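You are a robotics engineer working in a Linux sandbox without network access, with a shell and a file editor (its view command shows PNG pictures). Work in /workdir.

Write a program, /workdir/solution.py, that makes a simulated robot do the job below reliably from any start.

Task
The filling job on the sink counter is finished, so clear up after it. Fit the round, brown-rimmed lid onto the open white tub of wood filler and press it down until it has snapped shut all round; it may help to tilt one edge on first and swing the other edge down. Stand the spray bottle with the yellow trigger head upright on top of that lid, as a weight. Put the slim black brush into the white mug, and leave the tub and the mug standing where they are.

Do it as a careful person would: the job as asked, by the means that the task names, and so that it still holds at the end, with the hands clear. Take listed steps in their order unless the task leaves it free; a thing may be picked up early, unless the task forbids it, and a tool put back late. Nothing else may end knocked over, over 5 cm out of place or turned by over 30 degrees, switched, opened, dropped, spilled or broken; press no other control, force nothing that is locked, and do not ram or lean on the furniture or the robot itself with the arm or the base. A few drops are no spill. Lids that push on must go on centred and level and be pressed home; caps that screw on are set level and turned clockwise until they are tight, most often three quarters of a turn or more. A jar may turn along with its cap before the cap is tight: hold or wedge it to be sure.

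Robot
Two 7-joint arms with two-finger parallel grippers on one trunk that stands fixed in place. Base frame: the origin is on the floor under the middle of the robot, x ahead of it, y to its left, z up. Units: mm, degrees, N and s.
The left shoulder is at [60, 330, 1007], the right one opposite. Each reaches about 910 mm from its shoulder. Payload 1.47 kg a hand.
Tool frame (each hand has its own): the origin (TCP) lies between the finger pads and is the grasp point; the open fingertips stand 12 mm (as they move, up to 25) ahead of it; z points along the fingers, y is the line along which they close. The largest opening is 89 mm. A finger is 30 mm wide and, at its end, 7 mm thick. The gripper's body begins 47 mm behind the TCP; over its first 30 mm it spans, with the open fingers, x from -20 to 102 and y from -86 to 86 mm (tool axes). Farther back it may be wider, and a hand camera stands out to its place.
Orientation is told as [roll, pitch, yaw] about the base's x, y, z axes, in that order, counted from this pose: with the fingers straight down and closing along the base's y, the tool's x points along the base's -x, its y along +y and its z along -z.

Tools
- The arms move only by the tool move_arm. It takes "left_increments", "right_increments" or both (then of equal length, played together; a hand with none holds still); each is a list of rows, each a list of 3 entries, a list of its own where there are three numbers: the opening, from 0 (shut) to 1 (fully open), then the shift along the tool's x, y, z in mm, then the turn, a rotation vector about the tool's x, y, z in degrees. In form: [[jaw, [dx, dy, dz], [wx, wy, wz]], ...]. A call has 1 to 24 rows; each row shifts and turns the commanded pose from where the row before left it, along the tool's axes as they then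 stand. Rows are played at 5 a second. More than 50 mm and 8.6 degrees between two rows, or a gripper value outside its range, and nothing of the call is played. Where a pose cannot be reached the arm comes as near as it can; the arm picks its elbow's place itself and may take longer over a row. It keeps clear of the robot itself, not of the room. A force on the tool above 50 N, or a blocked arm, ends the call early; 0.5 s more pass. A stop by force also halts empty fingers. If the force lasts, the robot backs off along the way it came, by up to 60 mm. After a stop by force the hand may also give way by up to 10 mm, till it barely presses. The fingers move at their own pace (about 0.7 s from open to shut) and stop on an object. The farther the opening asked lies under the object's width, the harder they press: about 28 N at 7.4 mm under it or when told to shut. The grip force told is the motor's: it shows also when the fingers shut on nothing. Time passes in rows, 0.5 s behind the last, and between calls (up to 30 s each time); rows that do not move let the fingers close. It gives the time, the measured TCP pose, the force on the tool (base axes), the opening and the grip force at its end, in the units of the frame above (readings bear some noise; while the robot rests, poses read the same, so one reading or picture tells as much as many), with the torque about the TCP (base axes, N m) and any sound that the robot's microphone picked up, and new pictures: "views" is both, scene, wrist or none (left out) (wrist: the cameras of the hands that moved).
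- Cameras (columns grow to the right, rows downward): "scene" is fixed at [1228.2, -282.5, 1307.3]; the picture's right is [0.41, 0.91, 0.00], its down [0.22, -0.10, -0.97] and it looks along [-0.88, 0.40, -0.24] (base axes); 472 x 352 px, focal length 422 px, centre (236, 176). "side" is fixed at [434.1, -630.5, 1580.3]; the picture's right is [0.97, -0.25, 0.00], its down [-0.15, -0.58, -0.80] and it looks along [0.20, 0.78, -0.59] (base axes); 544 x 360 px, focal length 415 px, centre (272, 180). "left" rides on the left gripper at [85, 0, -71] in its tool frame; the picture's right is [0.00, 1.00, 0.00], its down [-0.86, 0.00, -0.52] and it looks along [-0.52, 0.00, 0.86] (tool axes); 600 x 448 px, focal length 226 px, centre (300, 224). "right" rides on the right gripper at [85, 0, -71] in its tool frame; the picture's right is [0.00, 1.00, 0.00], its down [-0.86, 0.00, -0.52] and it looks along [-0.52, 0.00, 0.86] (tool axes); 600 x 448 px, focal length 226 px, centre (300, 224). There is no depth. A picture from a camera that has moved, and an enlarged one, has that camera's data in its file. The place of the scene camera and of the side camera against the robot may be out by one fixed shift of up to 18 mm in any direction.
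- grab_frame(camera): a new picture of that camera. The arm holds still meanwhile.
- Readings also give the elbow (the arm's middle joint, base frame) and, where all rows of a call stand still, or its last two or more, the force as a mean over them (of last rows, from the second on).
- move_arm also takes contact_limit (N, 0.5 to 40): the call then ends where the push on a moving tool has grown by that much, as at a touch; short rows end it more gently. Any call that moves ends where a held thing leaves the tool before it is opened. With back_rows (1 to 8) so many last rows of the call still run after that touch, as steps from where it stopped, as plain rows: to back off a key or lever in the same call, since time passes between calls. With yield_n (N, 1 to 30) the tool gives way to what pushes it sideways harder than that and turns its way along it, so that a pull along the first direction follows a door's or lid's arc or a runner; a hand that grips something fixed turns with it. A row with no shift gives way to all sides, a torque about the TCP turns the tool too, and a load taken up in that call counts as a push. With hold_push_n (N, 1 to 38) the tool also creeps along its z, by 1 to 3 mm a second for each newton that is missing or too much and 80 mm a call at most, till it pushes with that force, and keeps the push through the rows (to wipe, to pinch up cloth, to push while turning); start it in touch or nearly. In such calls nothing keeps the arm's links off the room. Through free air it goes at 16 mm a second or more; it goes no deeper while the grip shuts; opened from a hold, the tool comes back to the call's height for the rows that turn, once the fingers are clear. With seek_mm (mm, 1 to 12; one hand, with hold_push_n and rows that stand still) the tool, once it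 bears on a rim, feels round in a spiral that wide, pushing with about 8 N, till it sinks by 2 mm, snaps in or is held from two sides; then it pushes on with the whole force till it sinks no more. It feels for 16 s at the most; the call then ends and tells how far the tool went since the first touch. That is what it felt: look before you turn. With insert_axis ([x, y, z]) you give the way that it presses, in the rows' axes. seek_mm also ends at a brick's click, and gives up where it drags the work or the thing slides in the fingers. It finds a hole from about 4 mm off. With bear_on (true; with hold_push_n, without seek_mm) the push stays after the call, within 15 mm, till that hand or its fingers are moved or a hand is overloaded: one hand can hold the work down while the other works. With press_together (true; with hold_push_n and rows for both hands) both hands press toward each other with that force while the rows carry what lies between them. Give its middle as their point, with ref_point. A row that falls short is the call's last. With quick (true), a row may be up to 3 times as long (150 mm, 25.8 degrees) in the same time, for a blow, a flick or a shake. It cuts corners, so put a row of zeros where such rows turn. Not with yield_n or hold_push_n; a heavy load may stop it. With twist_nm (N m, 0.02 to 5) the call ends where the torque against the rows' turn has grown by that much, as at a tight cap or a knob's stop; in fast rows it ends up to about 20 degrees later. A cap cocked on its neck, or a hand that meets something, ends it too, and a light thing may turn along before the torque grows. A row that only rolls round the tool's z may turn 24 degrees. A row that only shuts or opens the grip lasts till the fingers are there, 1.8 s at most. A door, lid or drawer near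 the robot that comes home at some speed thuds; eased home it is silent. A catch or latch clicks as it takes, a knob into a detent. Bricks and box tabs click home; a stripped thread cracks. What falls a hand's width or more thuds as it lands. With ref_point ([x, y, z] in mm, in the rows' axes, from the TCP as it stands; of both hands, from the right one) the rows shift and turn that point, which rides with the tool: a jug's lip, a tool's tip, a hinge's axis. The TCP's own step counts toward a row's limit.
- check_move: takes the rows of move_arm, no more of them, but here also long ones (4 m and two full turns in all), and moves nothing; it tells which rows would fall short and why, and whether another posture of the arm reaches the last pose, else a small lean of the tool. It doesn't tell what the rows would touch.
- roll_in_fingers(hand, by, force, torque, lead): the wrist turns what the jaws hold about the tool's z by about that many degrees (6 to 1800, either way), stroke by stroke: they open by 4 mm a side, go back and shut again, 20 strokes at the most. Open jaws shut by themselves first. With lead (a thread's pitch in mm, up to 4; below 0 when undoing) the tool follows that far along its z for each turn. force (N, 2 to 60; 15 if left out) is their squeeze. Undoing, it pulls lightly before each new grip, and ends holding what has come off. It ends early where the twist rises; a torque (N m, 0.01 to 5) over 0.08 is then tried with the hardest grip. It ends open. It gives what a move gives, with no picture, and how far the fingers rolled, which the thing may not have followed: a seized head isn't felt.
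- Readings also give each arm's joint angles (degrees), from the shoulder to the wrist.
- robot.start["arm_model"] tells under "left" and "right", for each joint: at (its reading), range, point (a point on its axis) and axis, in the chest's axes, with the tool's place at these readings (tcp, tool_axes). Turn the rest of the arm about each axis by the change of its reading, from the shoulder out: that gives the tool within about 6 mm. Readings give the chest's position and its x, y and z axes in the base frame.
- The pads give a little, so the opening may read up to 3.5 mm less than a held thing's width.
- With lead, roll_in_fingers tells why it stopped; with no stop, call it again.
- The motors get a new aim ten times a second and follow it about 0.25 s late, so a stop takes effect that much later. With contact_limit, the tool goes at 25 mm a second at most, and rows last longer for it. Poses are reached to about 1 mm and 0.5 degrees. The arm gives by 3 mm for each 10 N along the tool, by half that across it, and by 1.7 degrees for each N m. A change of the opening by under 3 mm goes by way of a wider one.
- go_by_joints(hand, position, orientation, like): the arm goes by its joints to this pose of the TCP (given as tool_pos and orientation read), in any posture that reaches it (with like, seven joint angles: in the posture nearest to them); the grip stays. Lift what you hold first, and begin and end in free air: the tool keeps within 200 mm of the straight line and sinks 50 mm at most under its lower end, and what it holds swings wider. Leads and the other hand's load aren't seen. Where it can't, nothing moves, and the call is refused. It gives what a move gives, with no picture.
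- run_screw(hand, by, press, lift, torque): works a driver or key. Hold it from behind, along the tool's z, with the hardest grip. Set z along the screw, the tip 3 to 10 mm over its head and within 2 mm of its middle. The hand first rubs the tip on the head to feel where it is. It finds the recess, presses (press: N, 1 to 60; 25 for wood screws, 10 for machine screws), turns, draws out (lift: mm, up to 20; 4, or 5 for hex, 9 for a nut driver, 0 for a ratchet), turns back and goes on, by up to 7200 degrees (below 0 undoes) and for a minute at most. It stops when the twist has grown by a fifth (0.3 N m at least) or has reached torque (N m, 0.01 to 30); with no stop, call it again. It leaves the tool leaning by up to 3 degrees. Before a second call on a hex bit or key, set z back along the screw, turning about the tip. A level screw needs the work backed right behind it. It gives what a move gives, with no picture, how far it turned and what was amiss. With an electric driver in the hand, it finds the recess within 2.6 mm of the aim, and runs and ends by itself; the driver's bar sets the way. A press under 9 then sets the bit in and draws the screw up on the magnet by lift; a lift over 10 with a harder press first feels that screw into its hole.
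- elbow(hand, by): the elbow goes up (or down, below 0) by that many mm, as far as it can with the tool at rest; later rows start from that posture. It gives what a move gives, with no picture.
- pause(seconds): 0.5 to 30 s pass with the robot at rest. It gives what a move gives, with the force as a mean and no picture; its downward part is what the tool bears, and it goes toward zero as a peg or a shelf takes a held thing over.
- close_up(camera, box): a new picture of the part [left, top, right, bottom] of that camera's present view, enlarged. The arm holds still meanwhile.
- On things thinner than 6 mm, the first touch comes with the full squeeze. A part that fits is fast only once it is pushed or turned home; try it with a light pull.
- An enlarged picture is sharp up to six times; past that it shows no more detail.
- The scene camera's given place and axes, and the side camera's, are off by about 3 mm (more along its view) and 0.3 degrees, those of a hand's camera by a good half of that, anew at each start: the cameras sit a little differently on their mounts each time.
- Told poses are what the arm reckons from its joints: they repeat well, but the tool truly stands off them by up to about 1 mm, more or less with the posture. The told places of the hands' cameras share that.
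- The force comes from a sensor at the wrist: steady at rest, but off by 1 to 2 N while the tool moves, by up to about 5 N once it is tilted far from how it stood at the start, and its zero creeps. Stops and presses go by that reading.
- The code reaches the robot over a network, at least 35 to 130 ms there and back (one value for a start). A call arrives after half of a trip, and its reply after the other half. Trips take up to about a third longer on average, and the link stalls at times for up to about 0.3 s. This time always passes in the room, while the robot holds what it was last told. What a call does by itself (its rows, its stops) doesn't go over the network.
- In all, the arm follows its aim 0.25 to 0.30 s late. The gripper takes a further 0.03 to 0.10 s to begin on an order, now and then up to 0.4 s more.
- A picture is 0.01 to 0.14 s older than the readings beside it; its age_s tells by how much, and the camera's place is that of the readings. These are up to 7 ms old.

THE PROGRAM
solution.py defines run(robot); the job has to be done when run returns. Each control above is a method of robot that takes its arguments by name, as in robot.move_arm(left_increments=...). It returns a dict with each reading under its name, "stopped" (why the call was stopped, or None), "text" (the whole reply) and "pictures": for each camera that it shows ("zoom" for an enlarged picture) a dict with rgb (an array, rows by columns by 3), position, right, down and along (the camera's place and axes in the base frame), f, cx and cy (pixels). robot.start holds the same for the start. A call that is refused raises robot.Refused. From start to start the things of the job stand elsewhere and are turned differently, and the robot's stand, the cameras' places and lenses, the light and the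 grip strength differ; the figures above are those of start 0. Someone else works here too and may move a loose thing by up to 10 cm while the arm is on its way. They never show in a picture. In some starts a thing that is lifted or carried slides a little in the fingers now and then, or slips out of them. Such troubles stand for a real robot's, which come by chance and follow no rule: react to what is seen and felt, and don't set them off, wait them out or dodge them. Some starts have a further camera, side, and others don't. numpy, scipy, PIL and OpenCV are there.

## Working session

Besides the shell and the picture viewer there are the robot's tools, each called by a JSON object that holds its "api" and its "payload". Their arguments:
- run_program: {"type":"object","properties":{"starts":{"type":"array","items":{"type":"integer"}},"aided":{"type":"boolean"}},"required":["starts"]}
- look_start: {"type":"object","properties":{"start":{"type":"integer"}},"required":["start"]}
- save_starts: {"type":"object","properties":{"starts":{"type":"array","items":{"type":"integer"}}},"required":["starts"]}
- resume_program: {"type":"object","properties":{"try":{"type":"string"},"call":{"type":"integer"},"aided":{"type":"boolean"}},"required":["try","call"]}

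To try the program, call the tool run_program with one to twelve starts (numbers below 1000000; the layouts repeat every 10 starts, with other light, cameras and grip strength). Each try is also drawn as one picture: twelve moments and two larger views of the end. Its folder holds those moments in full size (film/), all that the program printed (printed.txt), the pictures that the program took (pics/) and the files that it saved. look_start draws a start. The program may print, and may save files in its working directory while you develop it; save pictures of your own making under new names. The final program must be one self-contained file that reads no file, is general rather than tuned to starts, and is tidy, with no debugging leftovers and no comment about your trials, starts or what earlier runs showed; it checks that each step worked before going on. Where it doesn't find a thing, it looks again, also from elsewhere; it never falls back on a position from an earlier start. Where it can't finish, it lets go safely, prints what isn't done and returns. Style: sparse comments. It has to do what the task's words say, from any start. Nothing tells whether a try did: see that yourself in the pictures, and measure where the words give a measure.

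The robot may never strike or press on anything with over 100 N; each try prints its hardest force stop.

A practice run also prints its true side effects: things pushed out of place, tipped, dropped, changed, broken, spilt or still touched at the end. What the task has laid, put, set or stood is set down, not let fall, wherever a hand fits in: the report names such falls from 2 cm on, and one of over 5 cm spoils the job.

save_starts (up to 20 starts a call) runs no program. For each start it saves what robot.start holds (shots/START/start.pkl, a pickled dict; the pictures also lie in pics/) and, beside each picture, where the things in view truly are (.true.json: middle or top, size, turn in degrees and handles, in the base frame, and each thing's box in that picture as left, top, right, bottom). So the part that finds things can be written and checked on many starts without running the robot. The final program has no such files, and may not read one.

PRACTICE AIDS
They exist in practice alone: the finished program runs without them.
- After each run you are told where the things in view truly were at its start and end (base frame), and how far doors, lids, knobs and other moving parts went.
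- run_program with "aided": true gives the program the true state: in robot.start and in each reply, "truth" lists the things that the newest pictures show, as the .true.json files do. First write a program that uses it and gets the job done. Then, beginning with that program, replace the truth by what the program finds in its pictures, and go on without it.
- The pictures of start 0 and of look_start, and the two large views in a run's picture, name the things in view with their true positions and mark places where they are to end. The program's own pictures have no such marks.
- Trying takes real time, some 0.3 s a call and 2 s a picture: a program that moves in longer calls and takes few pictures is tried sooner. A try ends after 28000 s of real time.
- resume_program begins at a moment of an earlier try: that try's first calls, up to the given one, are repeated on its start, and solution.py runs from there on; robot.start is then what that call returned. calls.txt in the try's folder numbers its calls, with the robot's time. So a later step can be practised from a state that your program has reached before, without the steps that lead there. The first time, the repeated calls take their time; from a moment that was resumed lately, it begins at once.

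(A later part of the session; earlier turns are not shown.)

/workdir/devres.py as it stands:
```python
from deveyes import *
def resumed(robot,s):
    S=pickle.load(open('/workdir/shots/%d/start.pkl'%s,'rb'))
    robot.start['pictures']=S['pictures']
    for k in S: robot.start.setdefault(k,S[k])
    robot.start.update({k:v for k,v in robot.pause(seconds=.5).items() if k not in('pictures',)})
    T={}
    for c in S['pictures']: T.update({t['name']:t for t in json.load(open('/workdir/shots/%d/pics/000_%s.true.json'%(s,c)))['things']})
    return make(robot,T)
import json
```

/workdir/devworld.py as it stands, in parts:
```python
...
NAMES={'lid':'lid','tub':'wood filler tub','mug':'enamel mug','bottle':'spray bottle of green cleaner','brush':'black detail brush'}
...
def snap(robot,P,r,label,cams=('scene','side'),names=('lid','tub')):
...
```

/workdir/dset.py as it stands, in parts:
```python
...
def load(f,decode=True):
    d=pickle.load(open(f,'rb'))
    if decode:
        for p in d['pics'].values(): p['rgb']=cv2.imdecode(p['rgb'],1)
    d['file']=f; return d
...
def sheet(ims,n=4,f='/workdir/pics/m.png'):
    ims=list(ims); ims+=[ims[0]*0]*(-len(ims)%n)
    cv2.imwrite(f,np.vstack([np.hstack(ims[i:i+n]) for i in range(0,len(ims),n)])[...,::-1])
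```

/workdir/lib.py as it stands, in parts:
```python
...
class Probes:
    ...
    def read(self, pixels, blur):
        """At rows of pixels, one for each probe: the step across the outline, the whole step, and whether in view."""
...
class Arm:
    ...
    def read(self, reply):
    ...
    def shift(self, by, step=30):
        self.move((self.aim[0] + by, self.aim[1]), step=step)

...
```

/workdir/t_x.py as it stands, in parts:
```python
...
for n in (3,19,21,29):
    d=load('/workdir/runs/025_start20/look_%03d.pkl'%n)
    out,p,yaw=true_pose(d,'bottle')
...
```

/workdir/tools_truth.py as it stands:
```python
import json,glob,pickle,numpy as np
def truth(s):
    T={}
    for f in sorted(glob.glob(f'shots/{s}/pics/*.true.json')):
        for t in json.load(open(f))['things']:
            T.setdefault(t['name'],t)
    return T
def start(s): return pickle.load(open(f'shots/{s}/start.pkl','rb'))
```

```bash
cd /workdir && sed -n '/held_lid/,$p' runs/026_start27/log.txt | head -32 | cut -c1-230; echo; sed -n '/pressed/,$p' runs/026_start21/log.txt | head -50| cut -c1-200
```

```text
  125s #97 L15 held_lid False None False 
  125s #101 L16 tub 16 None None  0.1s
  125s #105 L17 tub 130 [783.1 -98.1 945. ] moved 78 merit 1.76 sc90/100 ri51/91 le72/100 si78/100 err [2.1 1.9 0. ] 0.4s
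  125s #109 L18 tub 16 [783.  -98.2 945. ] moved 0 merit 1.69 sc84/100 ri50/91 le75/100 si76/100 err [2.  1.8 0. ] 0.2s
  128s #114 L19 held_lid False None False 
  128s #118 L20 tub 16 None None  0.1s
  128s #122 L21 tub 130 [846.2 -33.6 945. ] moved 90 merit 1.71 sc87/100 ri50/81 le55/74 si80/90 err [ 1.2  2.4 -0. ] 0.3s
  128s #126 L22 tub 16 [846.2 -33.8 945. ] moved 0 merit 1.67 sc85/100 ri53/81 le55/74 si76/90 err [ 1.2  2.2 -0. ] 0.2s
  132s #131 L23 held_lid False None False 
  132s #135 L24 tub 16 None None  0.1s
  132s #139 L25 tub 130 [872.   -8.2 945. ] moved 36 merit 1.26 sc90/100 ri30/93 le24/42 si77/82 err [ 2.   2.8 -0. ] 0.3s
  132s #143 L26 tub 16 [871.3  -8.5 945. ] moved 1 merit 1.21 sc90/100 ri25/93 le24/42 si75/82 err [1.3 2.5 0. ] 0.2s
  136s #148 L27 held_lid False [  0.7   3.9  72.3  29.7 873.3  -7.1] sc6/91,90/100 ri4/68,36/100 le5/40,3/24 si5/89,73/82 rel err [ 45.8 -21.3  22.8] true rel [-56.  22.  89.] tilt 102
  136s #152 L28 tub 16 [872.1  -7.3 945. ] moved 2 merit 1.13 sc88/100 ri37/100 le1/24 si74/82 err [ 1.1  3.7 -0. ] 0.2s
  139s #157 L29 held_lid False [  1.3   2.2  71.6  14.9 872.5  -6.1] sc1/87,90/100 ri11/68,35/100 le2/40,7/29 si10/95,74/82 rel err [ 52.6 -24.4  37.4] true rel [-56.  22.  90.] tilt 103
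  139s #161 L30 tub 16 [872.1  -8.  945. ] moved 1 merit 1.10 sc90/100 ri35/100 le4/24 si70/82 err [ 1.1  3.  -0. ] 0.2s
  141s #166 L31 held_lid False [  1.1   1.1  74.3  31.4 871.7  -5.6] sc2/91,88/100 ri12/76,37/100 le4/40,8/29 si7/91,75/82 rel err [ 48.9 -24.1  23.3] true rel [-55.  23.  90.] tilt 103
  141s #170 L32 tub 16 [872.8  -6.7 945. ] moved 1 merit 1.14 sc90/100 ri38/100 le3/25 si71/82 err [ 1.8  4.3 -0. ] 0.2s
  144s #175 L33 held_lid False [  0.2   0.3  71.1  33.1 872.   -6.1] sc2/85,90/100 ri3/72,34/100 le7/40,5/29 si10/85,75/82 rel err [ 45.  -21.   22.6] true rel [-55.  23.  90.] tilt 103
  144s #179 L34 tub 16 [872.3  -8.2 945. ] moved 2 merit 1.11 sc88/100 ri37/100 le4/24 si71/82 err [ 1.3  2.8 -0. ] 0.2s
>> 147s #180 the lid could not be lined up with the tub
    heard 189  thud
  177s #193 L35 lid 16 None None  0.0s
  177s #197 L36 lid 130 None None  0.3s
  177s #201 L37 lid 16 None None  0.0s
  177s #205 L38 lid 380 [693.3 180.7 945. ] moved 258 merit -0.03 sc5/20 ri4/40 le13/42 si10/32 err [226.3 269.7 938.7] 1.3s
  182s #210 L39 lid 16 None None  0.0s
  182s #214 L40 lid 380 [693.7 181.  945. ] moved 258 merit -0.04 sc6/20 ri2/26 le7/40 si11/32 err [226.7 270.  938.7] 1.3s
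  188s #220 L41 lid 16 None None  0.0s
  188s #224 L42 lid 380 [695.9 180.4 945. ] moved 258 merit -0.07 sc6/20 ri1/34 le7/40 si10/32 err [228.9 269.4 938.7] 1.4s
  193s #230 L43 lid 16 None None  0.0s
  193s #234 L44 lid 380 [693.4 180.6 945. ] moved 258 merit -0.03 sc6/20 ri4/34 le10/42 si11/34 err [226.4 269.6 938.7] 1.3s

>> 256s #214 pressed [91.9 91.7 91.8 91.7 91.8] [1, 0]
  260s #220 L27 lid 16 [ 677.4 -173.5 1027.3] moved 1 merit 2.17 sc71/75 ri82/100 le88/100 si87/100 err [-0.6 -0.5 -1. ] 0.2s
  260s #224 L28 bottle 16 [616.1 182.5 944.8] moved 2 merit 1.72 sc74/100 ri70/100 le46/100 si99/100 err [-0.9  0.5 -0.2] 0.2s
  276s #232 L29 bottle 16 [616.1 184.2 944.8] moved 2 merit 1.70 sc77/100 ri66/100 le46/100 si100/100 err [-0.9  2.2 -0.2] 0.2s
  279s #238 L30 bottle 16 [616.2 184.1 944.8] moved 0 merit 1.67 sc76/100 ri60/100 le49/100 si100/100 err [-0.8  2.1 -0.2] 0.2s
  282s #243 L31 bottle 16 [616.8 182.9 944.8] moved 1 merit 1.73 sc71/100 ri61/95 le58/100 si100/100 err [-0.2  0.9 -0.2] 0.2s
  284s #248 L32 bottle 16 [616.6 184.6 944.8] moved 1 merit 1.62 sc76/100 ri51/81 le47/100 si100/100 err [-0.4  2.6 -0.2] 0.2s
>> 292s #253 swing [ 1.5 14.8  0. ] True 42.9
>> 295s #255 swing [ 5.9 21.7  0. ] True 42.9
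>> 295s #255 the bottle has slid in the fingers
  314s #269 L33 lid 16 [ 677.3 -173.1 1027.3] moved 0 merit 2.18 sc71/76 ri82/100 le88/100 si88/100 err [-0.7 -0.1 -1. ] 0.2s
  314s #273 L34 bottle 16 None None  0.1s
  314s #277 L35 bottle 130 [ 719.   140.8 1036.8] moved 112 merit 0.09 sc8/76 ri47/66 le0/9 si10/100 err [ -4.  180.8  91.8] 2.0s
  314s #281 L36 bottle 16 None None  0.1s
  314s #285 L37 bottle 380 [722.5 -38.2 944.8] moved 180 merit 2.11 sc93/100 ri90/100 le58/100 si88/100 err [-0.5  1.8 -0.2] 7.8s
  314s #289 L38 bottle 16 [721.9 -39.9 944.8] moved 2 merit 1.78 sc79/100 ri58/100 le59/100 si100/100 err [-1.1  0.1 -0.2] 0.2s
>> 314s #289 no free way to the bottle
  314s #293 L39 lid 16 [ 677.4 -173.3 1027.3] moved 0 merit 2.18 sc72/76 ri82/100 le88/100 si87/100 err [-0.6 -0.3 -1. ] 0.2s
  314s #297 L40 bottle 16 [721.9 -40.  944.8] moved 0 merit 1.75 sc75/100 ri60/100 le59/100 si100/100 err [-1.1  0.  -0.2] 0.2s
>> 314s #297 no free way to the bottle
  314s #301 L41 lid 16 [ 677.2 -173.3 1027.3] moved 0 merit 2.18 sc72/76 ri82/100 le88/100 si87/100 err [-0.8 -0.3 -1. ] 0.1s
  314s #305 L42 bottle 16 [721.8 -40.1 944.8] moved 0 merit 1.74 sc75/100 ri58/100 le60/100 si100/100 err [-1.2 -0.1 -0.2] 0.2s
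>> 314s #305 no free way to the bottle
  314s #309 L43 lid 16 [ 677.2 -173.3 1027.3] moved 0 merit 2.18 sc71/76 ri82/100 le88/100 si88/100 err [-0.8 -0.3 -1. ] 0.1s
  314s #313 L44 bottle 16 [721.7 -40.  944.8] moved 0 merit 1.77 sc75/100 ri60/100 le61/100 si100/100 err [-1.3 -0.  -0.2] 0.1s
>> 314s #313 no free way to the bottle
  314s #317 L45 lid 16 [ 677.2 -173.3 1027.3] moved 0 merit 2.18 sc72/76 ri82/100 le88/100 si88/100 err [-0.8 -0.3 -1. ] 0.2s
  314s #321 L46 bottle 16 [721.7 -40.1 944.8] moved 0 merit 1.77 sc75/100 ri60/100 le61/100 si100/100 err [-1.3 -0.1 -0.2] 0.1s
>> 314s #321 no free way to the bottle
>> 314s #321 Not done: the bottle is not on the lid.
  314s #325 L47 mug 16 None None  0.0s
  314s #329 L48 mug 130 [815.  -57.5 944.8] moved 123 merit 1.62 sc92/100 ri44/46 le41/45 si61/65 err [-1.3 -0.5 -0.2] 0.3s
  314s #333 L49 mug 16 [814.9 -57.5 944.8] moved 0 merit 1.49 sc78/88 ri44/46 le38/45 si65/78 err [-1.4 -0.4 -0.2] 0.1s
  314s #337 L50 brush 16 [563.6 -25.  949.5] moved 1 merit 1.92 sc60/100 ri87/100 le80/100 si78/85 err [ 0.2  1.3 -0.5] yaw 1 0.4s
  364s #343 L51 brush 16 [563.3 -24.9 949.5] moved 0 merit 1.86 sc62/100 ri82/100 le79/100 si75/85 err [-0.1  1.4 -0.5] yaw 1 0.4s
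  367s #348 L52 brush 16 [563.9 -25.3 949.5] moved 1 merit 1.65 sc61/85 ri75/95 le71/87 si58/68 err [ 0.5  1.  -0.5] yaw 1 0.5s
  371s #355 L53 brush 16 [563.5 -25.7 949.5] moved 1 merit 1.38 sc54/68 ri64/90 le56/73 si48/56 err [ 0.2  0.6 -0.5] yaw 1 0.6s
>> 371s #355 brush (1, 136, 30, 0, -1) right [-0.5 -0.   0.7]
  383s #365 L54 held_brush 0.63 6 [-1.6 -6.7  3.4]
  383s #369 L55 mug 16 [813.8 -56.8 944.8] moved 1 merit 1.17 sc80/90 ri0/4 le40/45 si61/78 err [-2.4  0.3 -0.2] 0.1s
  389s #376 L56 held_brush 0.67 0 [-2.7 -6.3  3.7]
  389s #380 L57 mug 16 [813.7 -56.7 944.8] moved 0 merit 1.18 sc78/88 ri0/2 le42/45 si60/78 err [-2.6  0.3 -0.2] 0.1s
>> 399s #383 in mug True [ 1.9 -1.7  0.3] 9.4
  399s #387 L58 mug 16 [815.1 -55.4 944.8] moved 2 merit 0.98 sc26/30 ri29/37 le39/46 si60/76 err [-1.2  1.6 -0.2] 0.2s
  411s #398 L59 mug 16 [813.4 -56.8 944.8] moved 0 merit 1.47 sc79/89 ri41/46 le40/46 si64/78 err [-2.9  0.3 -0.2] 0.1s
  411s #402 L60 brush_in_mug True 1.26
```

View /workdir/runs/026_start21/film.png

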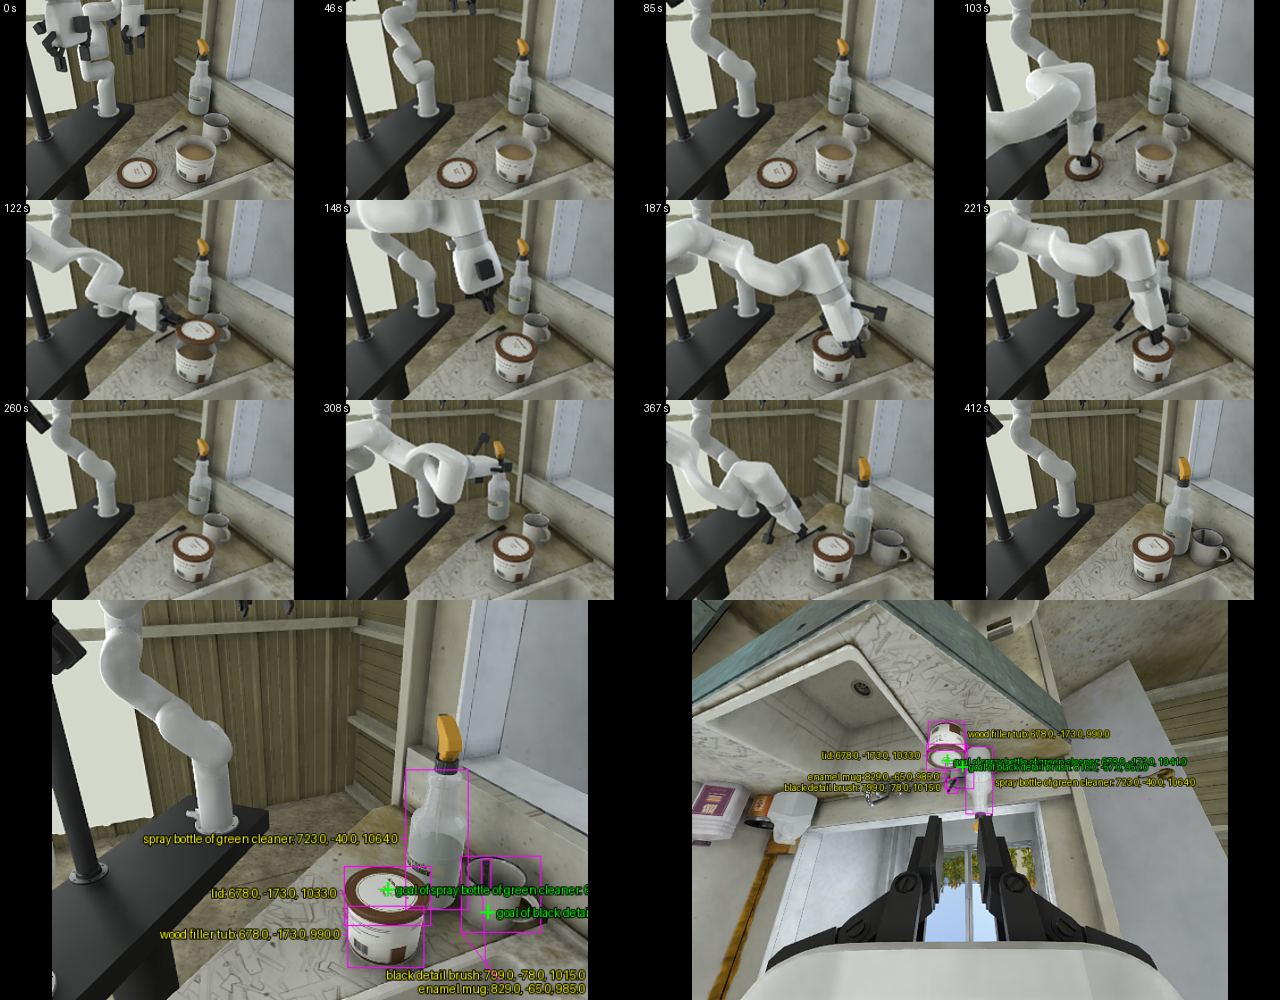

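```bash
cd /workdir && cat > sl.py <<'EOF'
import sys
from dset import *
run=glob.glob('/workdir/runs/'+sys.argv[1])[0]; ims=[]
for n in sys.argv[2:]:
    d=load(run+'/look_%03d.pkl'%int(n))
    print(n,{k:(t['centre'],t['tilt']) for k,t in d['truth'].items() if k in NAMES.values()},{h:(a['pos'],a['opening']) for h,a in d['arms'].items()})
    for c in ('scene','side','right','left'):
        im=cv2.resize(d['pics'][c]['rgb'],(400,300),interpolation=cv2.INTER_AREA) if c in d['pics'] else np.zeros((300,400,3),np.uint8)
        cv2.putText(im,n+' '+c,(3,14),0,.5,(255,255,0)); ims.append(im)
sheet(ims,4)
EOF
python sl.py 026_start27 14 15 19 27; sed -n 86,98p runs/026_start27/calls.txt; sed -n 248,268p runs/026_start21/calls.txt; ls runs/026_start21/film; ls runs/026_start21
```

```text
14 {'wood filler tub': ([714.0, -143.0, 990.0], 0), 'spray bottle of green cleaner': ([695.0, 175.0, 1064.0], 0), 'lid': ([516.0, -227.0, 950.0], 0), 'black detail brush': ([658.0, -60.0, 949.0], 1), 'enamel mug': ([774.0, 28.0, 985.0], 0)} {'right': (array([ 450.7, -201.3,  950.4]), 30.0), 'left': (array([ 313.1,  248.1, 1361.7]), 88.9)}
15 {'wood filler tub': ([781.0, -100.0, 990.0], 0), 'spray bottle of green cleaner': ([695.0, 175.0, 1064.0], 0), 'lid': ([693.0, -130.0, 1041.0], 60), 'black detail brush': ([658.0, -60.0, 949.0], 1), 'enamel mug': ([774.0, 28.0, 985.0], 0)} {'right': (array([ 648.4, -114.4, 1088.2]), 9.9), 'left': (array([ 313.1,  248.1, 1361.7]), 88.9)}
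19 {'wood filler tub': ([845.0, -36.0, 990.0], 0), 'spray bottle of green cleaner': ([695.0, 175.0, 1064.0], 0), 'lid': ([759.0, -89.0, 1040.0], 60), 'black detail brush': ([658.0, -60.0, 949.0], 1), 'enamel mug': ([779.0, 41.0, 985.0], 0)} {'right': (array([ 713.7,  -72.1, 1087.5]), 9.9), 'left': (array([ 313.1,  248.1, 1361.7]), 88.9)}
27 {'wood filler tub': ([871.0, -11.0, 990.0], 0), 'spray bottle of green cleaner': ([695.0, 175.0, 1064.0], 0), 'lid': ([815.0, 11.0, 1034.0], 102), 'black detail brush': ([658.0, -60.0, 949.0], 1), 'enamel mug': ([784.0, 65.0, 985.0], 0)} {'right': (array([ 802.2,   15.3, 1089.5]), 6.5), 'left': (array([ 313.1,  248.1, 1361.7]), 88.9)}
86 117.9 s move_arm
87 117.9 s close_up
88 118.0 s close_up
89 118.1 s close_up
90 118.2 s close_up
91 119.5 s move_arm
92 120.9 s move_arm
93 124.7 s move_arm
94 124.8 s close_up
95 124.9 s close_up
96 125.0 s close_up
97 125.0 s close_up
98 125.2 s close_up
248 284.5 s close_up
249 285.9 s pause
250 287.7 s move_arm
251 289.3 s move_arm
252 291.1 s move_arm
253 292.3 s pause
254 293.5 s move_arm
255 294.7 s pause
256 295.9 s pause
257 297.1 s move_arm
258 302.5 s move_arm
259 304.0 s move_arm
260 305.2 s move_arm
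261 307.6 s move_arm
262 309.4 s go_by_joints
263 311.0 s go_by_joints
264 312.7 s go_by_joints
265 314.4 s go_by_joints
266 314.5 s close_up
267 314.6 s close_up
268 314.8 s close_up
00_0s.png
01_46s.png
02_85s.png
03_103s.png
04_122s.png
05_148s.png
06_187s.png
07_221s.png
08_260s.png
09_308s.png
10_367s.png
11_412s.png
calls.txt
film
film.png
log.txt
look_001.pkl
look_002.pkl
look_003.pkl
look_004.pkl
look_005.pkl
look_006.pkl
look_007.pkl
look_008.pkl
look_009.pkl
look_010.pkl
look_011.pkl
look_012.pkl
look_013.pkl
look_014.pkl
look_015.pkl
look_016.pkl
look_017.pkl
look_018.pkl
look_019.pkl
look_020.pkl
look_021.pkl
look_022.pkl
look_023.pkl
look_024.pkl
look_025.pkl
look_026.pkl
look_027.pkl
look_028.pkl
look_029.pkl
look_030.pkl
look_031.pkl
look_032.pkl
look_033.pkl
look_034.pkl
look_035.pkl
look_036.pkl
look_037.pkl
look_038.pkl
look_039.pkl
look_040.pkl
look_041.pkl
look_042.pkl
look_043.pkl
look_044.pkl
look_045.pkl
look_046.pkl
look_047.pkl
look_048.pkl
look_049.pkl
look_050.pkl
look_051.pkl
look_052.pkl
look_053.pkl
look_054.pkl
look_055.pkl
look_056.pkl
look_057.pkl
look_058.pkl
look_059.pkl
look_060.pkl
pics
printed.txt
solution.py
start.pkl
```

View /workdir/pics/m.png

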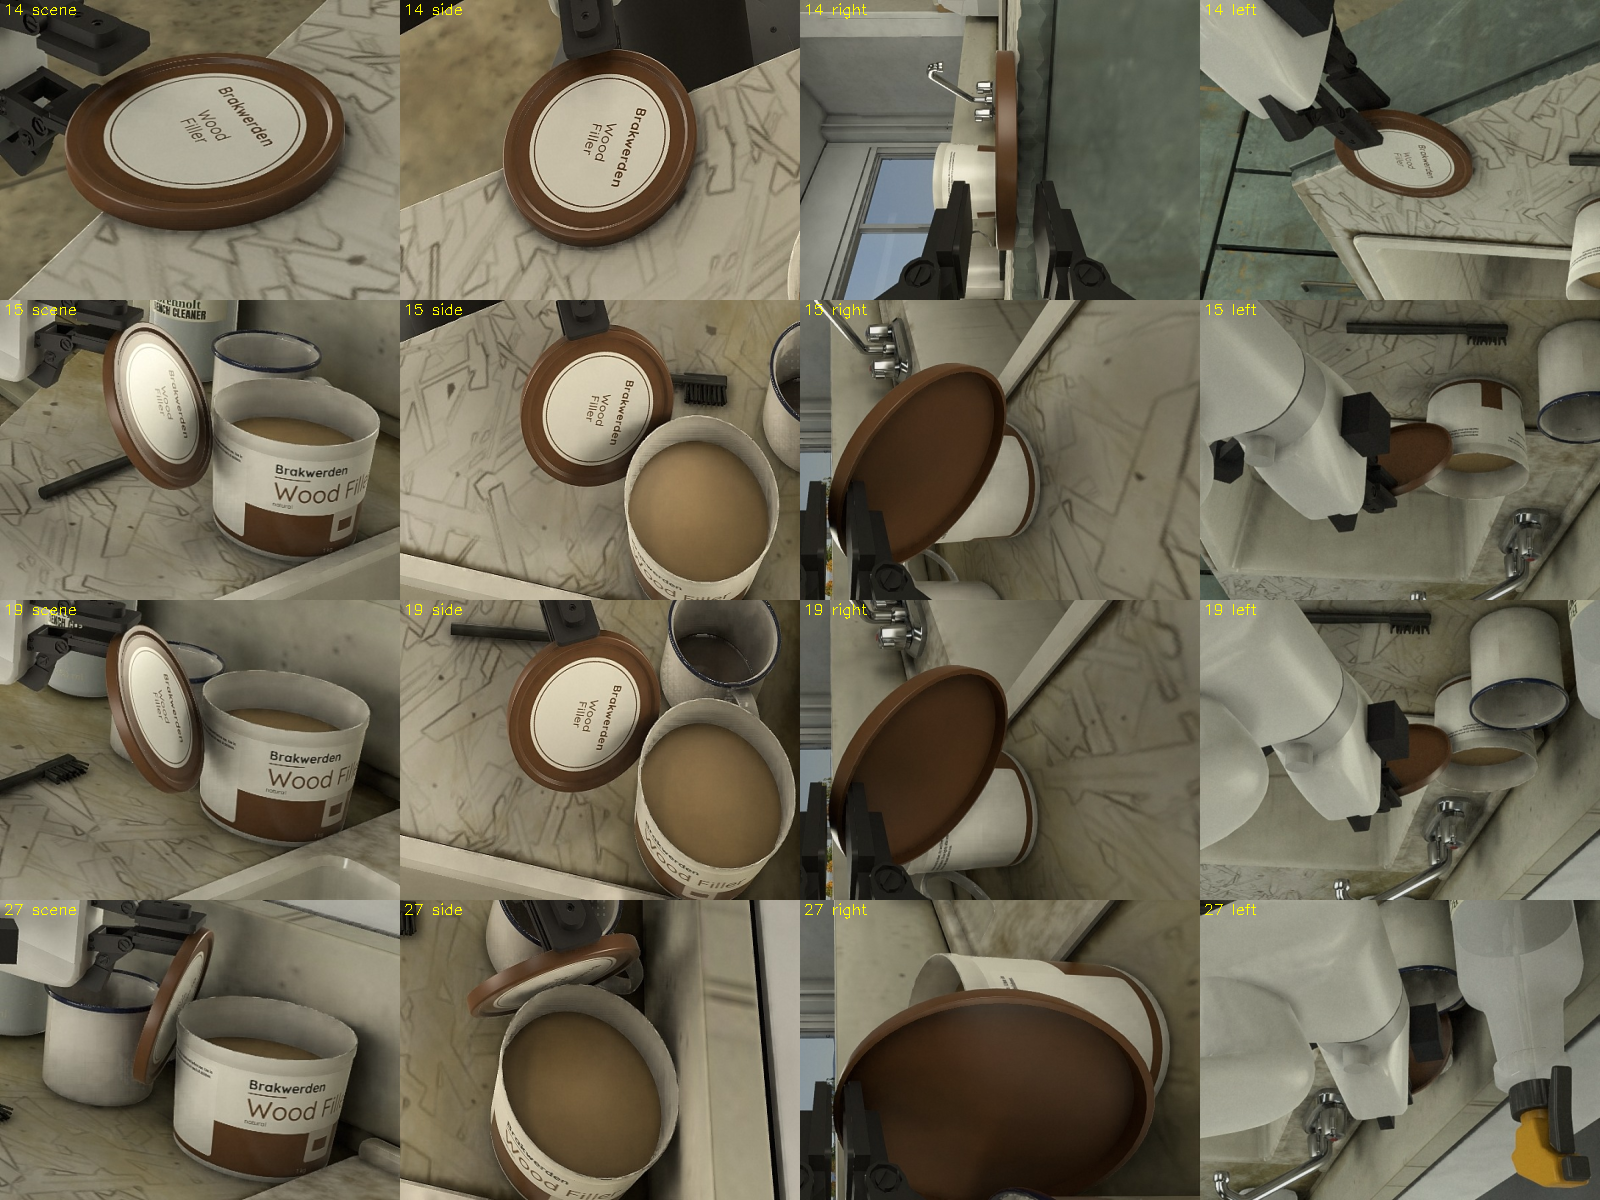

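```bash
cd /workdir && cat > solution.py <<'EOF'
import sys
sys.path.insert(0,'/workdir')
from devres import *
def run(robot):
    room,arms=resumed(robot,1)
    for a in arms: print(a.hand,a.pos,a.rot[:,2],a.opening,a.force,a.moment)
    T=snap(robot,np.array([610,170,1130.]),170,'now',names=('bottle',)); print(T[NAMES['bottle']])
    robot.grab_frame(camera='right'); robot.grab_frame(camera='left')
EOF
```

```text
(no output)
```

{"api": "resume_program", "payload": {"try": "026_start21", "call": 256, "aided": true}}

```text
start 21: the program ran to its end; ended at 297 s after 5 calls; force stops 0; side effects: spray bottle is still touched; spray trigger is still touched; picture: runs/027_start21/film.png
truly, at the start (base frame, mm): wood filler tub middle [685.0, -174.0, 990.0], turned -143.0 degrees; spray bottle of green cleaner middle [617.0, 182.0, 1064.0], turned -45.0 degrees; lid middle [535.0, -238.0, 950.0], turned -45.0 degrees; black detail brush middle [571.0, -26.0, 949.0], turned 65.0 degrees; enamel mug middle [723.0, -1.0, 985.0], turned -45.0 degrees; spray trigger middle [597.0, 202.0, 1196.0], turned to -0.0 degrees (shut 0.0, open 18.0); spray head middle [612.0, 187.0, 1100.0], turned -45.0 degrees
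truly, at the end (base frame, mm): wood filler tub middle [678.0, -173.0, 990.0], turned -143.0 degrees; spray bottle of green cleaner middle [606.0, 181.0, 1144.0], turned -51.0 degrees; lid middle [678.0, -173.0, 1033.0], turned -45.0 degrees; black detail brush middle [571.0, -26.0, 949.0], turned 65.0 degrees; enamel mug middle [723.0, -1.0, 985.0], turned -45.0 degrees; spray head middle [601.0, 186.0, 1180.0], turned -51.0 degrees; spray trigger middle [590.0, 200.0, 1277.0], turned to -0.0 degrees (shut 0.0, open 18.0)
truly, parts that move: spray trigger turns from 0 (shut) to 18 (open) degrees: -0 at the start, -0 to -0 on the way, -0 at the end; swing spout turns from -35 (shut) to 70 (open) degrees: 0 at the start, 0 to 0 on the way, 0 at the end; hot tap turns from 0 (shut) to 85 (open) degrees: 0 at the start, 0 to 0 on the way, 0 at the end
right [ 599.6  165.1 1245.2] [0.5 0.8 0. ] 42.9 [ 0.   0.1 -5.2] [-170.   80.  -20.]
left [ 307.2  233.  1354.7] [ 0.5 -0.4 -0.8] 88.9 [-0.9  0.2 -0.4] [ -70. -130.   40.]
now [('bottle', [605.0, 181.0, 1144.0], 2, [1023.0, 1264.0])]
{'name': 'spray bottle of green cleaner', 'centre': [605.0, 181.0, 1144.0], 'size': [84.0, 82.0, 238.0], 'yaw': -51.0, 'tilt': 2, 'foot_top_z': [1023.0, 1264.0]}
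```

{"api": "resume_program", "payload": {"try": "026_start21", "call": 260, "aided": true}}

```text
start 21: the program ran to its end; ended at 307 s after 5 calls; force stops 0; side effects: spray bottle is still touched; spray trigger is still touched; picture: runs/028_start21/film.png
truly, at the start (base frame, mm): wood filler tub middle [685.0, -174.0, 990.0], turned -143.0 degrees; spray bottle of green cleaner middle [617.0, 182.0, 1064.0], turned -45.0 degrees; lid middle [535.0, -238.0, 950.0], turned -45.0 degrees; black detail brush middle [571.0, -26.0, 949.0], turned 65.0 degrees; enamel mug middle [723.0, -1.0, 985.0], turned -45.0 degrees; spray trigger middle [597.0, 202.0, 1196.0], turned to -0.0 degrees (shut 0.0, open 18.0); spray head middle [612.0, 187.0, 1100.0], turned -45.0 degrees
truly, at the end (base frame, mm): wood filler tub middle [678.0, -173.0, 990.0], turned -143.0 degrees; spray bottle of green cleaner middle [592.0, 177.0, 1066.0], turned -51.0 degrees; lid middle [678.0, -173.0, 1033.0], turned -45.0 degrees; black detail brush middle [571.0, -26.0, 949.0], turned 65.0 degrees; enamel mug middle [723.0, -1.0, 985.0], turned -45.0 degrees; spray head middle [587.0, 184.0, 1102.0], turned -51.0 degrees; spray trigger middle [573.0, 205.0, 1197.0], turned to -0.0 degrees (shut 0.0, open 18.0)
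truly, parts that move: spray trigger turns from 0 (shut) to 18 (open) degrees: -0 at the start, -0 to -0 on the way, -0 at the end
right [ 600.6  164.8 1169.8] [ 0.5  0.8 -0.1] 75.3 [ 0.1 -0.3 -3.8] [-120.    0.    0.]
left [ 307.2  233.  1354.7] [ 0.5 -0.4 -0.8] 88.9 [-1.   0.2 -0.4] [ -60. -150.   40.]
now [('bottle', [592.0, 177.0, 1066.0], 3, [944.0, 1187.0])]
{'name': 'spray bottle of green cleaner', 'centre': [592.0, 177.0, 1066.0], 'size': [84.0, 82.0, 238.0], 'yaw': -51.0, 'tilt': 3, 'foot_top_z': [944.0, 1187.0]}
```

```bash
cd /workdir && ls runs/027_start21/pics runs/028_start21/pics; python - <<'EOF'
from dset import *
ims=[cv2.resize(cv2.imread(f)[...,::-1],(450,336)) for r in ('027','028') for f in sorted(glob.glob('/workdir/runs/%s_start21/pics/*.png'%r))[-4:]]
sheet(ims,4)
EOF
```

```text
runs/027_start21/pics:
286_zoom.json
286_zoom.png
287_zoom.json
287_zoom.png
288_right.json
288_right.png
289_left.json
289_left.png

runs/028_start21/pics:
291_zoom.json
291_zoom.png
292_zoom.json
292_zoom.png
293_right.json
293_right.png
294_left.json
294_left.png
```

View /workdir/pics/m.png

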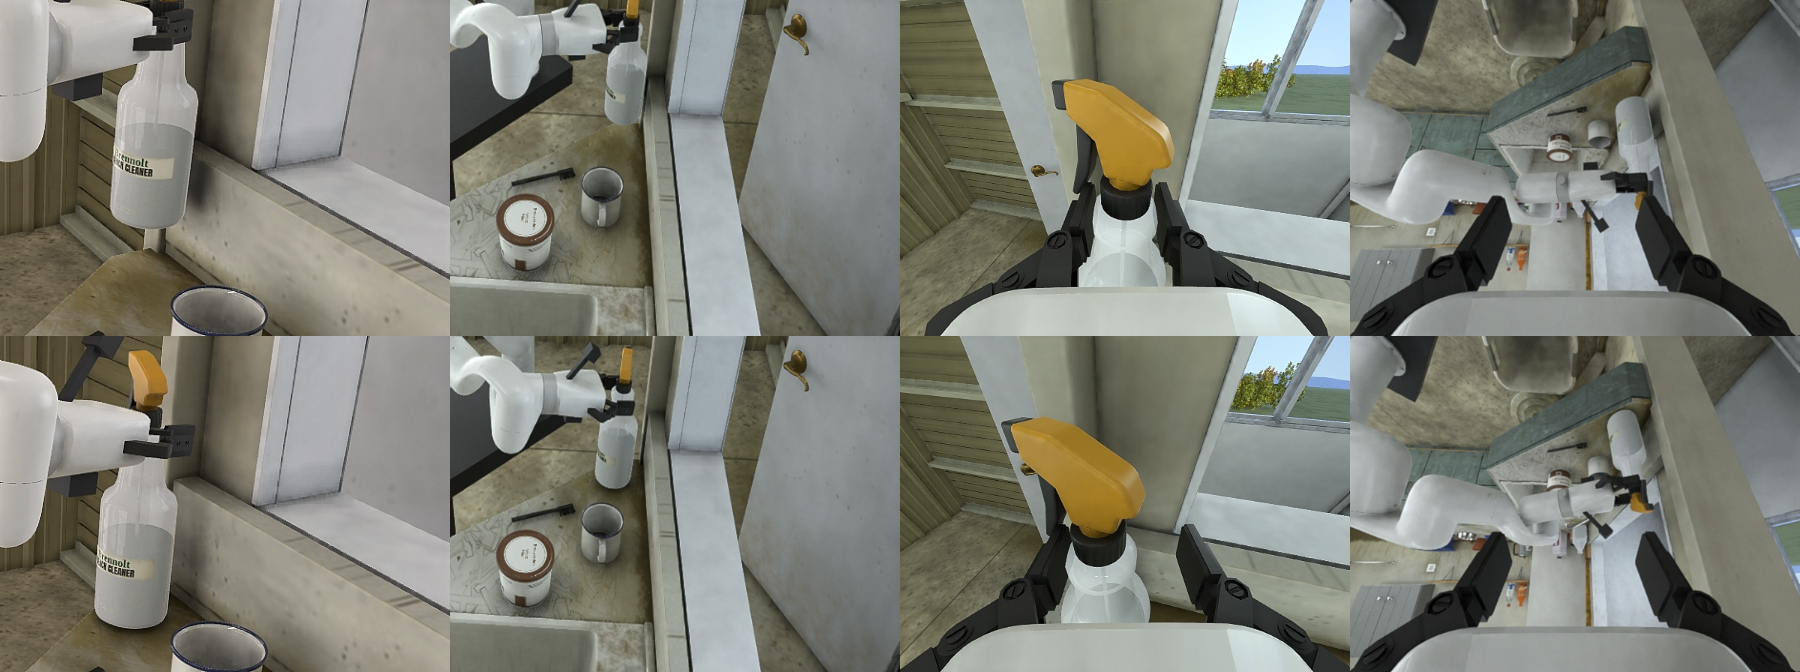

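```bash
cd /workdir && cat > solution.py <<'EOF'
import sys
sys.path.insert(0,'/workdir')
from devres import *
def run(robot):
    room,arms=resumed(robot,1)
    a=arms[0]; a.asked=0; a.aim=(a.pos,a.rot)
    def say():
        rep=robot.close_up(camera='side',box=[150,0,420,180]); t=tr(rep)[NAMES['bottle']]; a.read(rep)
        print('%.1f'%rep['clock'],a.pos,a.opening,rep['right_grasp_force'],a.force,a.moment,'rel',t['centre']-a.pos,t['tilt'],t['yaw'])
    say(); a.shift(-room.counter.axes[:,1]*15+UP*15,step=5); say()
    for i in range(14):
        a.shift(UP*8,step=8); say()
EOF
```

```text
(no output)
```

{"api": "resume_program", "payload": {"try": "026_start21", "call": 250, "aided": true}}

```text
start 21: the program crashed; ended at 289 s after 2 calls; force stops 0; side effects: spray bottle is still touched; picture: runs/029_start21/film.png
truly, at the start (base frame, mm): wood filler tub middle [685.0, -174.0, 990.0], turned -143.0 degrees; spray bottle of green cleaner middle [617.0, 182.0, 1064.0], turned -45.0 degrees; lid middle [535.0, -238.0, 950.0], turned -45.0 degrees; black detail brush middle [571.0, -26.0, 949.0], turned 65.0 degrees; enamel mug middle [723.0, -1.0, 985.0], turned -45.0 degrees; spray trigger middle [597.0, 202.0, 1196.0], turned to -0.0 degrees (shut 0.0, open 18.0); spray head middle [612.0, 187.0, 1100.0], turned -45.0 degrees
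truly, at the end (base frame, mm): wood filler tub middle [678.0, -173.0, 990.0], turned -143.0 degrees; spray bottle of green cleaner middle [616.0, 184.0, 1064.0], turned -46.0 degrees; lid middle [678.0, -173.0, 1033.0], turned -45.0 degrees; black detail brush middle [571.0, -26.0, 949.0], turned 65.0 degrees; enamel mug middle [723.0, -1.0, 985.0], turned -45.0 degrees; spray trigger middle [595.0, 205.0, 1196.0], turned to -0.0 degrees (shut 0.0, open 18.0); spray head middle [610.0, 189.0, 1100.0], turned -46.0 degrees
truly, parts that move: spray trigger turns from 0 (shut) to 18 (open) degrees: -0 at the start, -0 to -0 on the way, -0 at the end; swing spout turns from -35 (shut) to 70 (open) degrees: 0 at the start, 0 to 0 on the way, 0 at the end; hot tap turns from 0 (shut) to 85 (open) degrees: 0 at the start, 0 to 0 on the way, 0 at the end
Traceback (most recent call last):
  File "solution.py", line 10, in run
    say(); a.shift(-room.counter.axes[:,1]*15+UP*15,step=5); say()
    ~~~^^
  File "solution.py", line 8, in say
    rep=robot.close_up(camera='side',box=[150,0,420,180]); t=tr(rep)[NAMES['bottle']]; a.read(rep)
                                                                                       ~~~~~~^^^^^
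  File "/workdir/lib.py", line 673, in read
    self.pos = np.array(reply[self.hand + "_tool_pos"], float)
                        ~~~~~^^^^^^^^^^^^^^^^^^^^^^^^^
KeyError: 'right_tool_pos'
```

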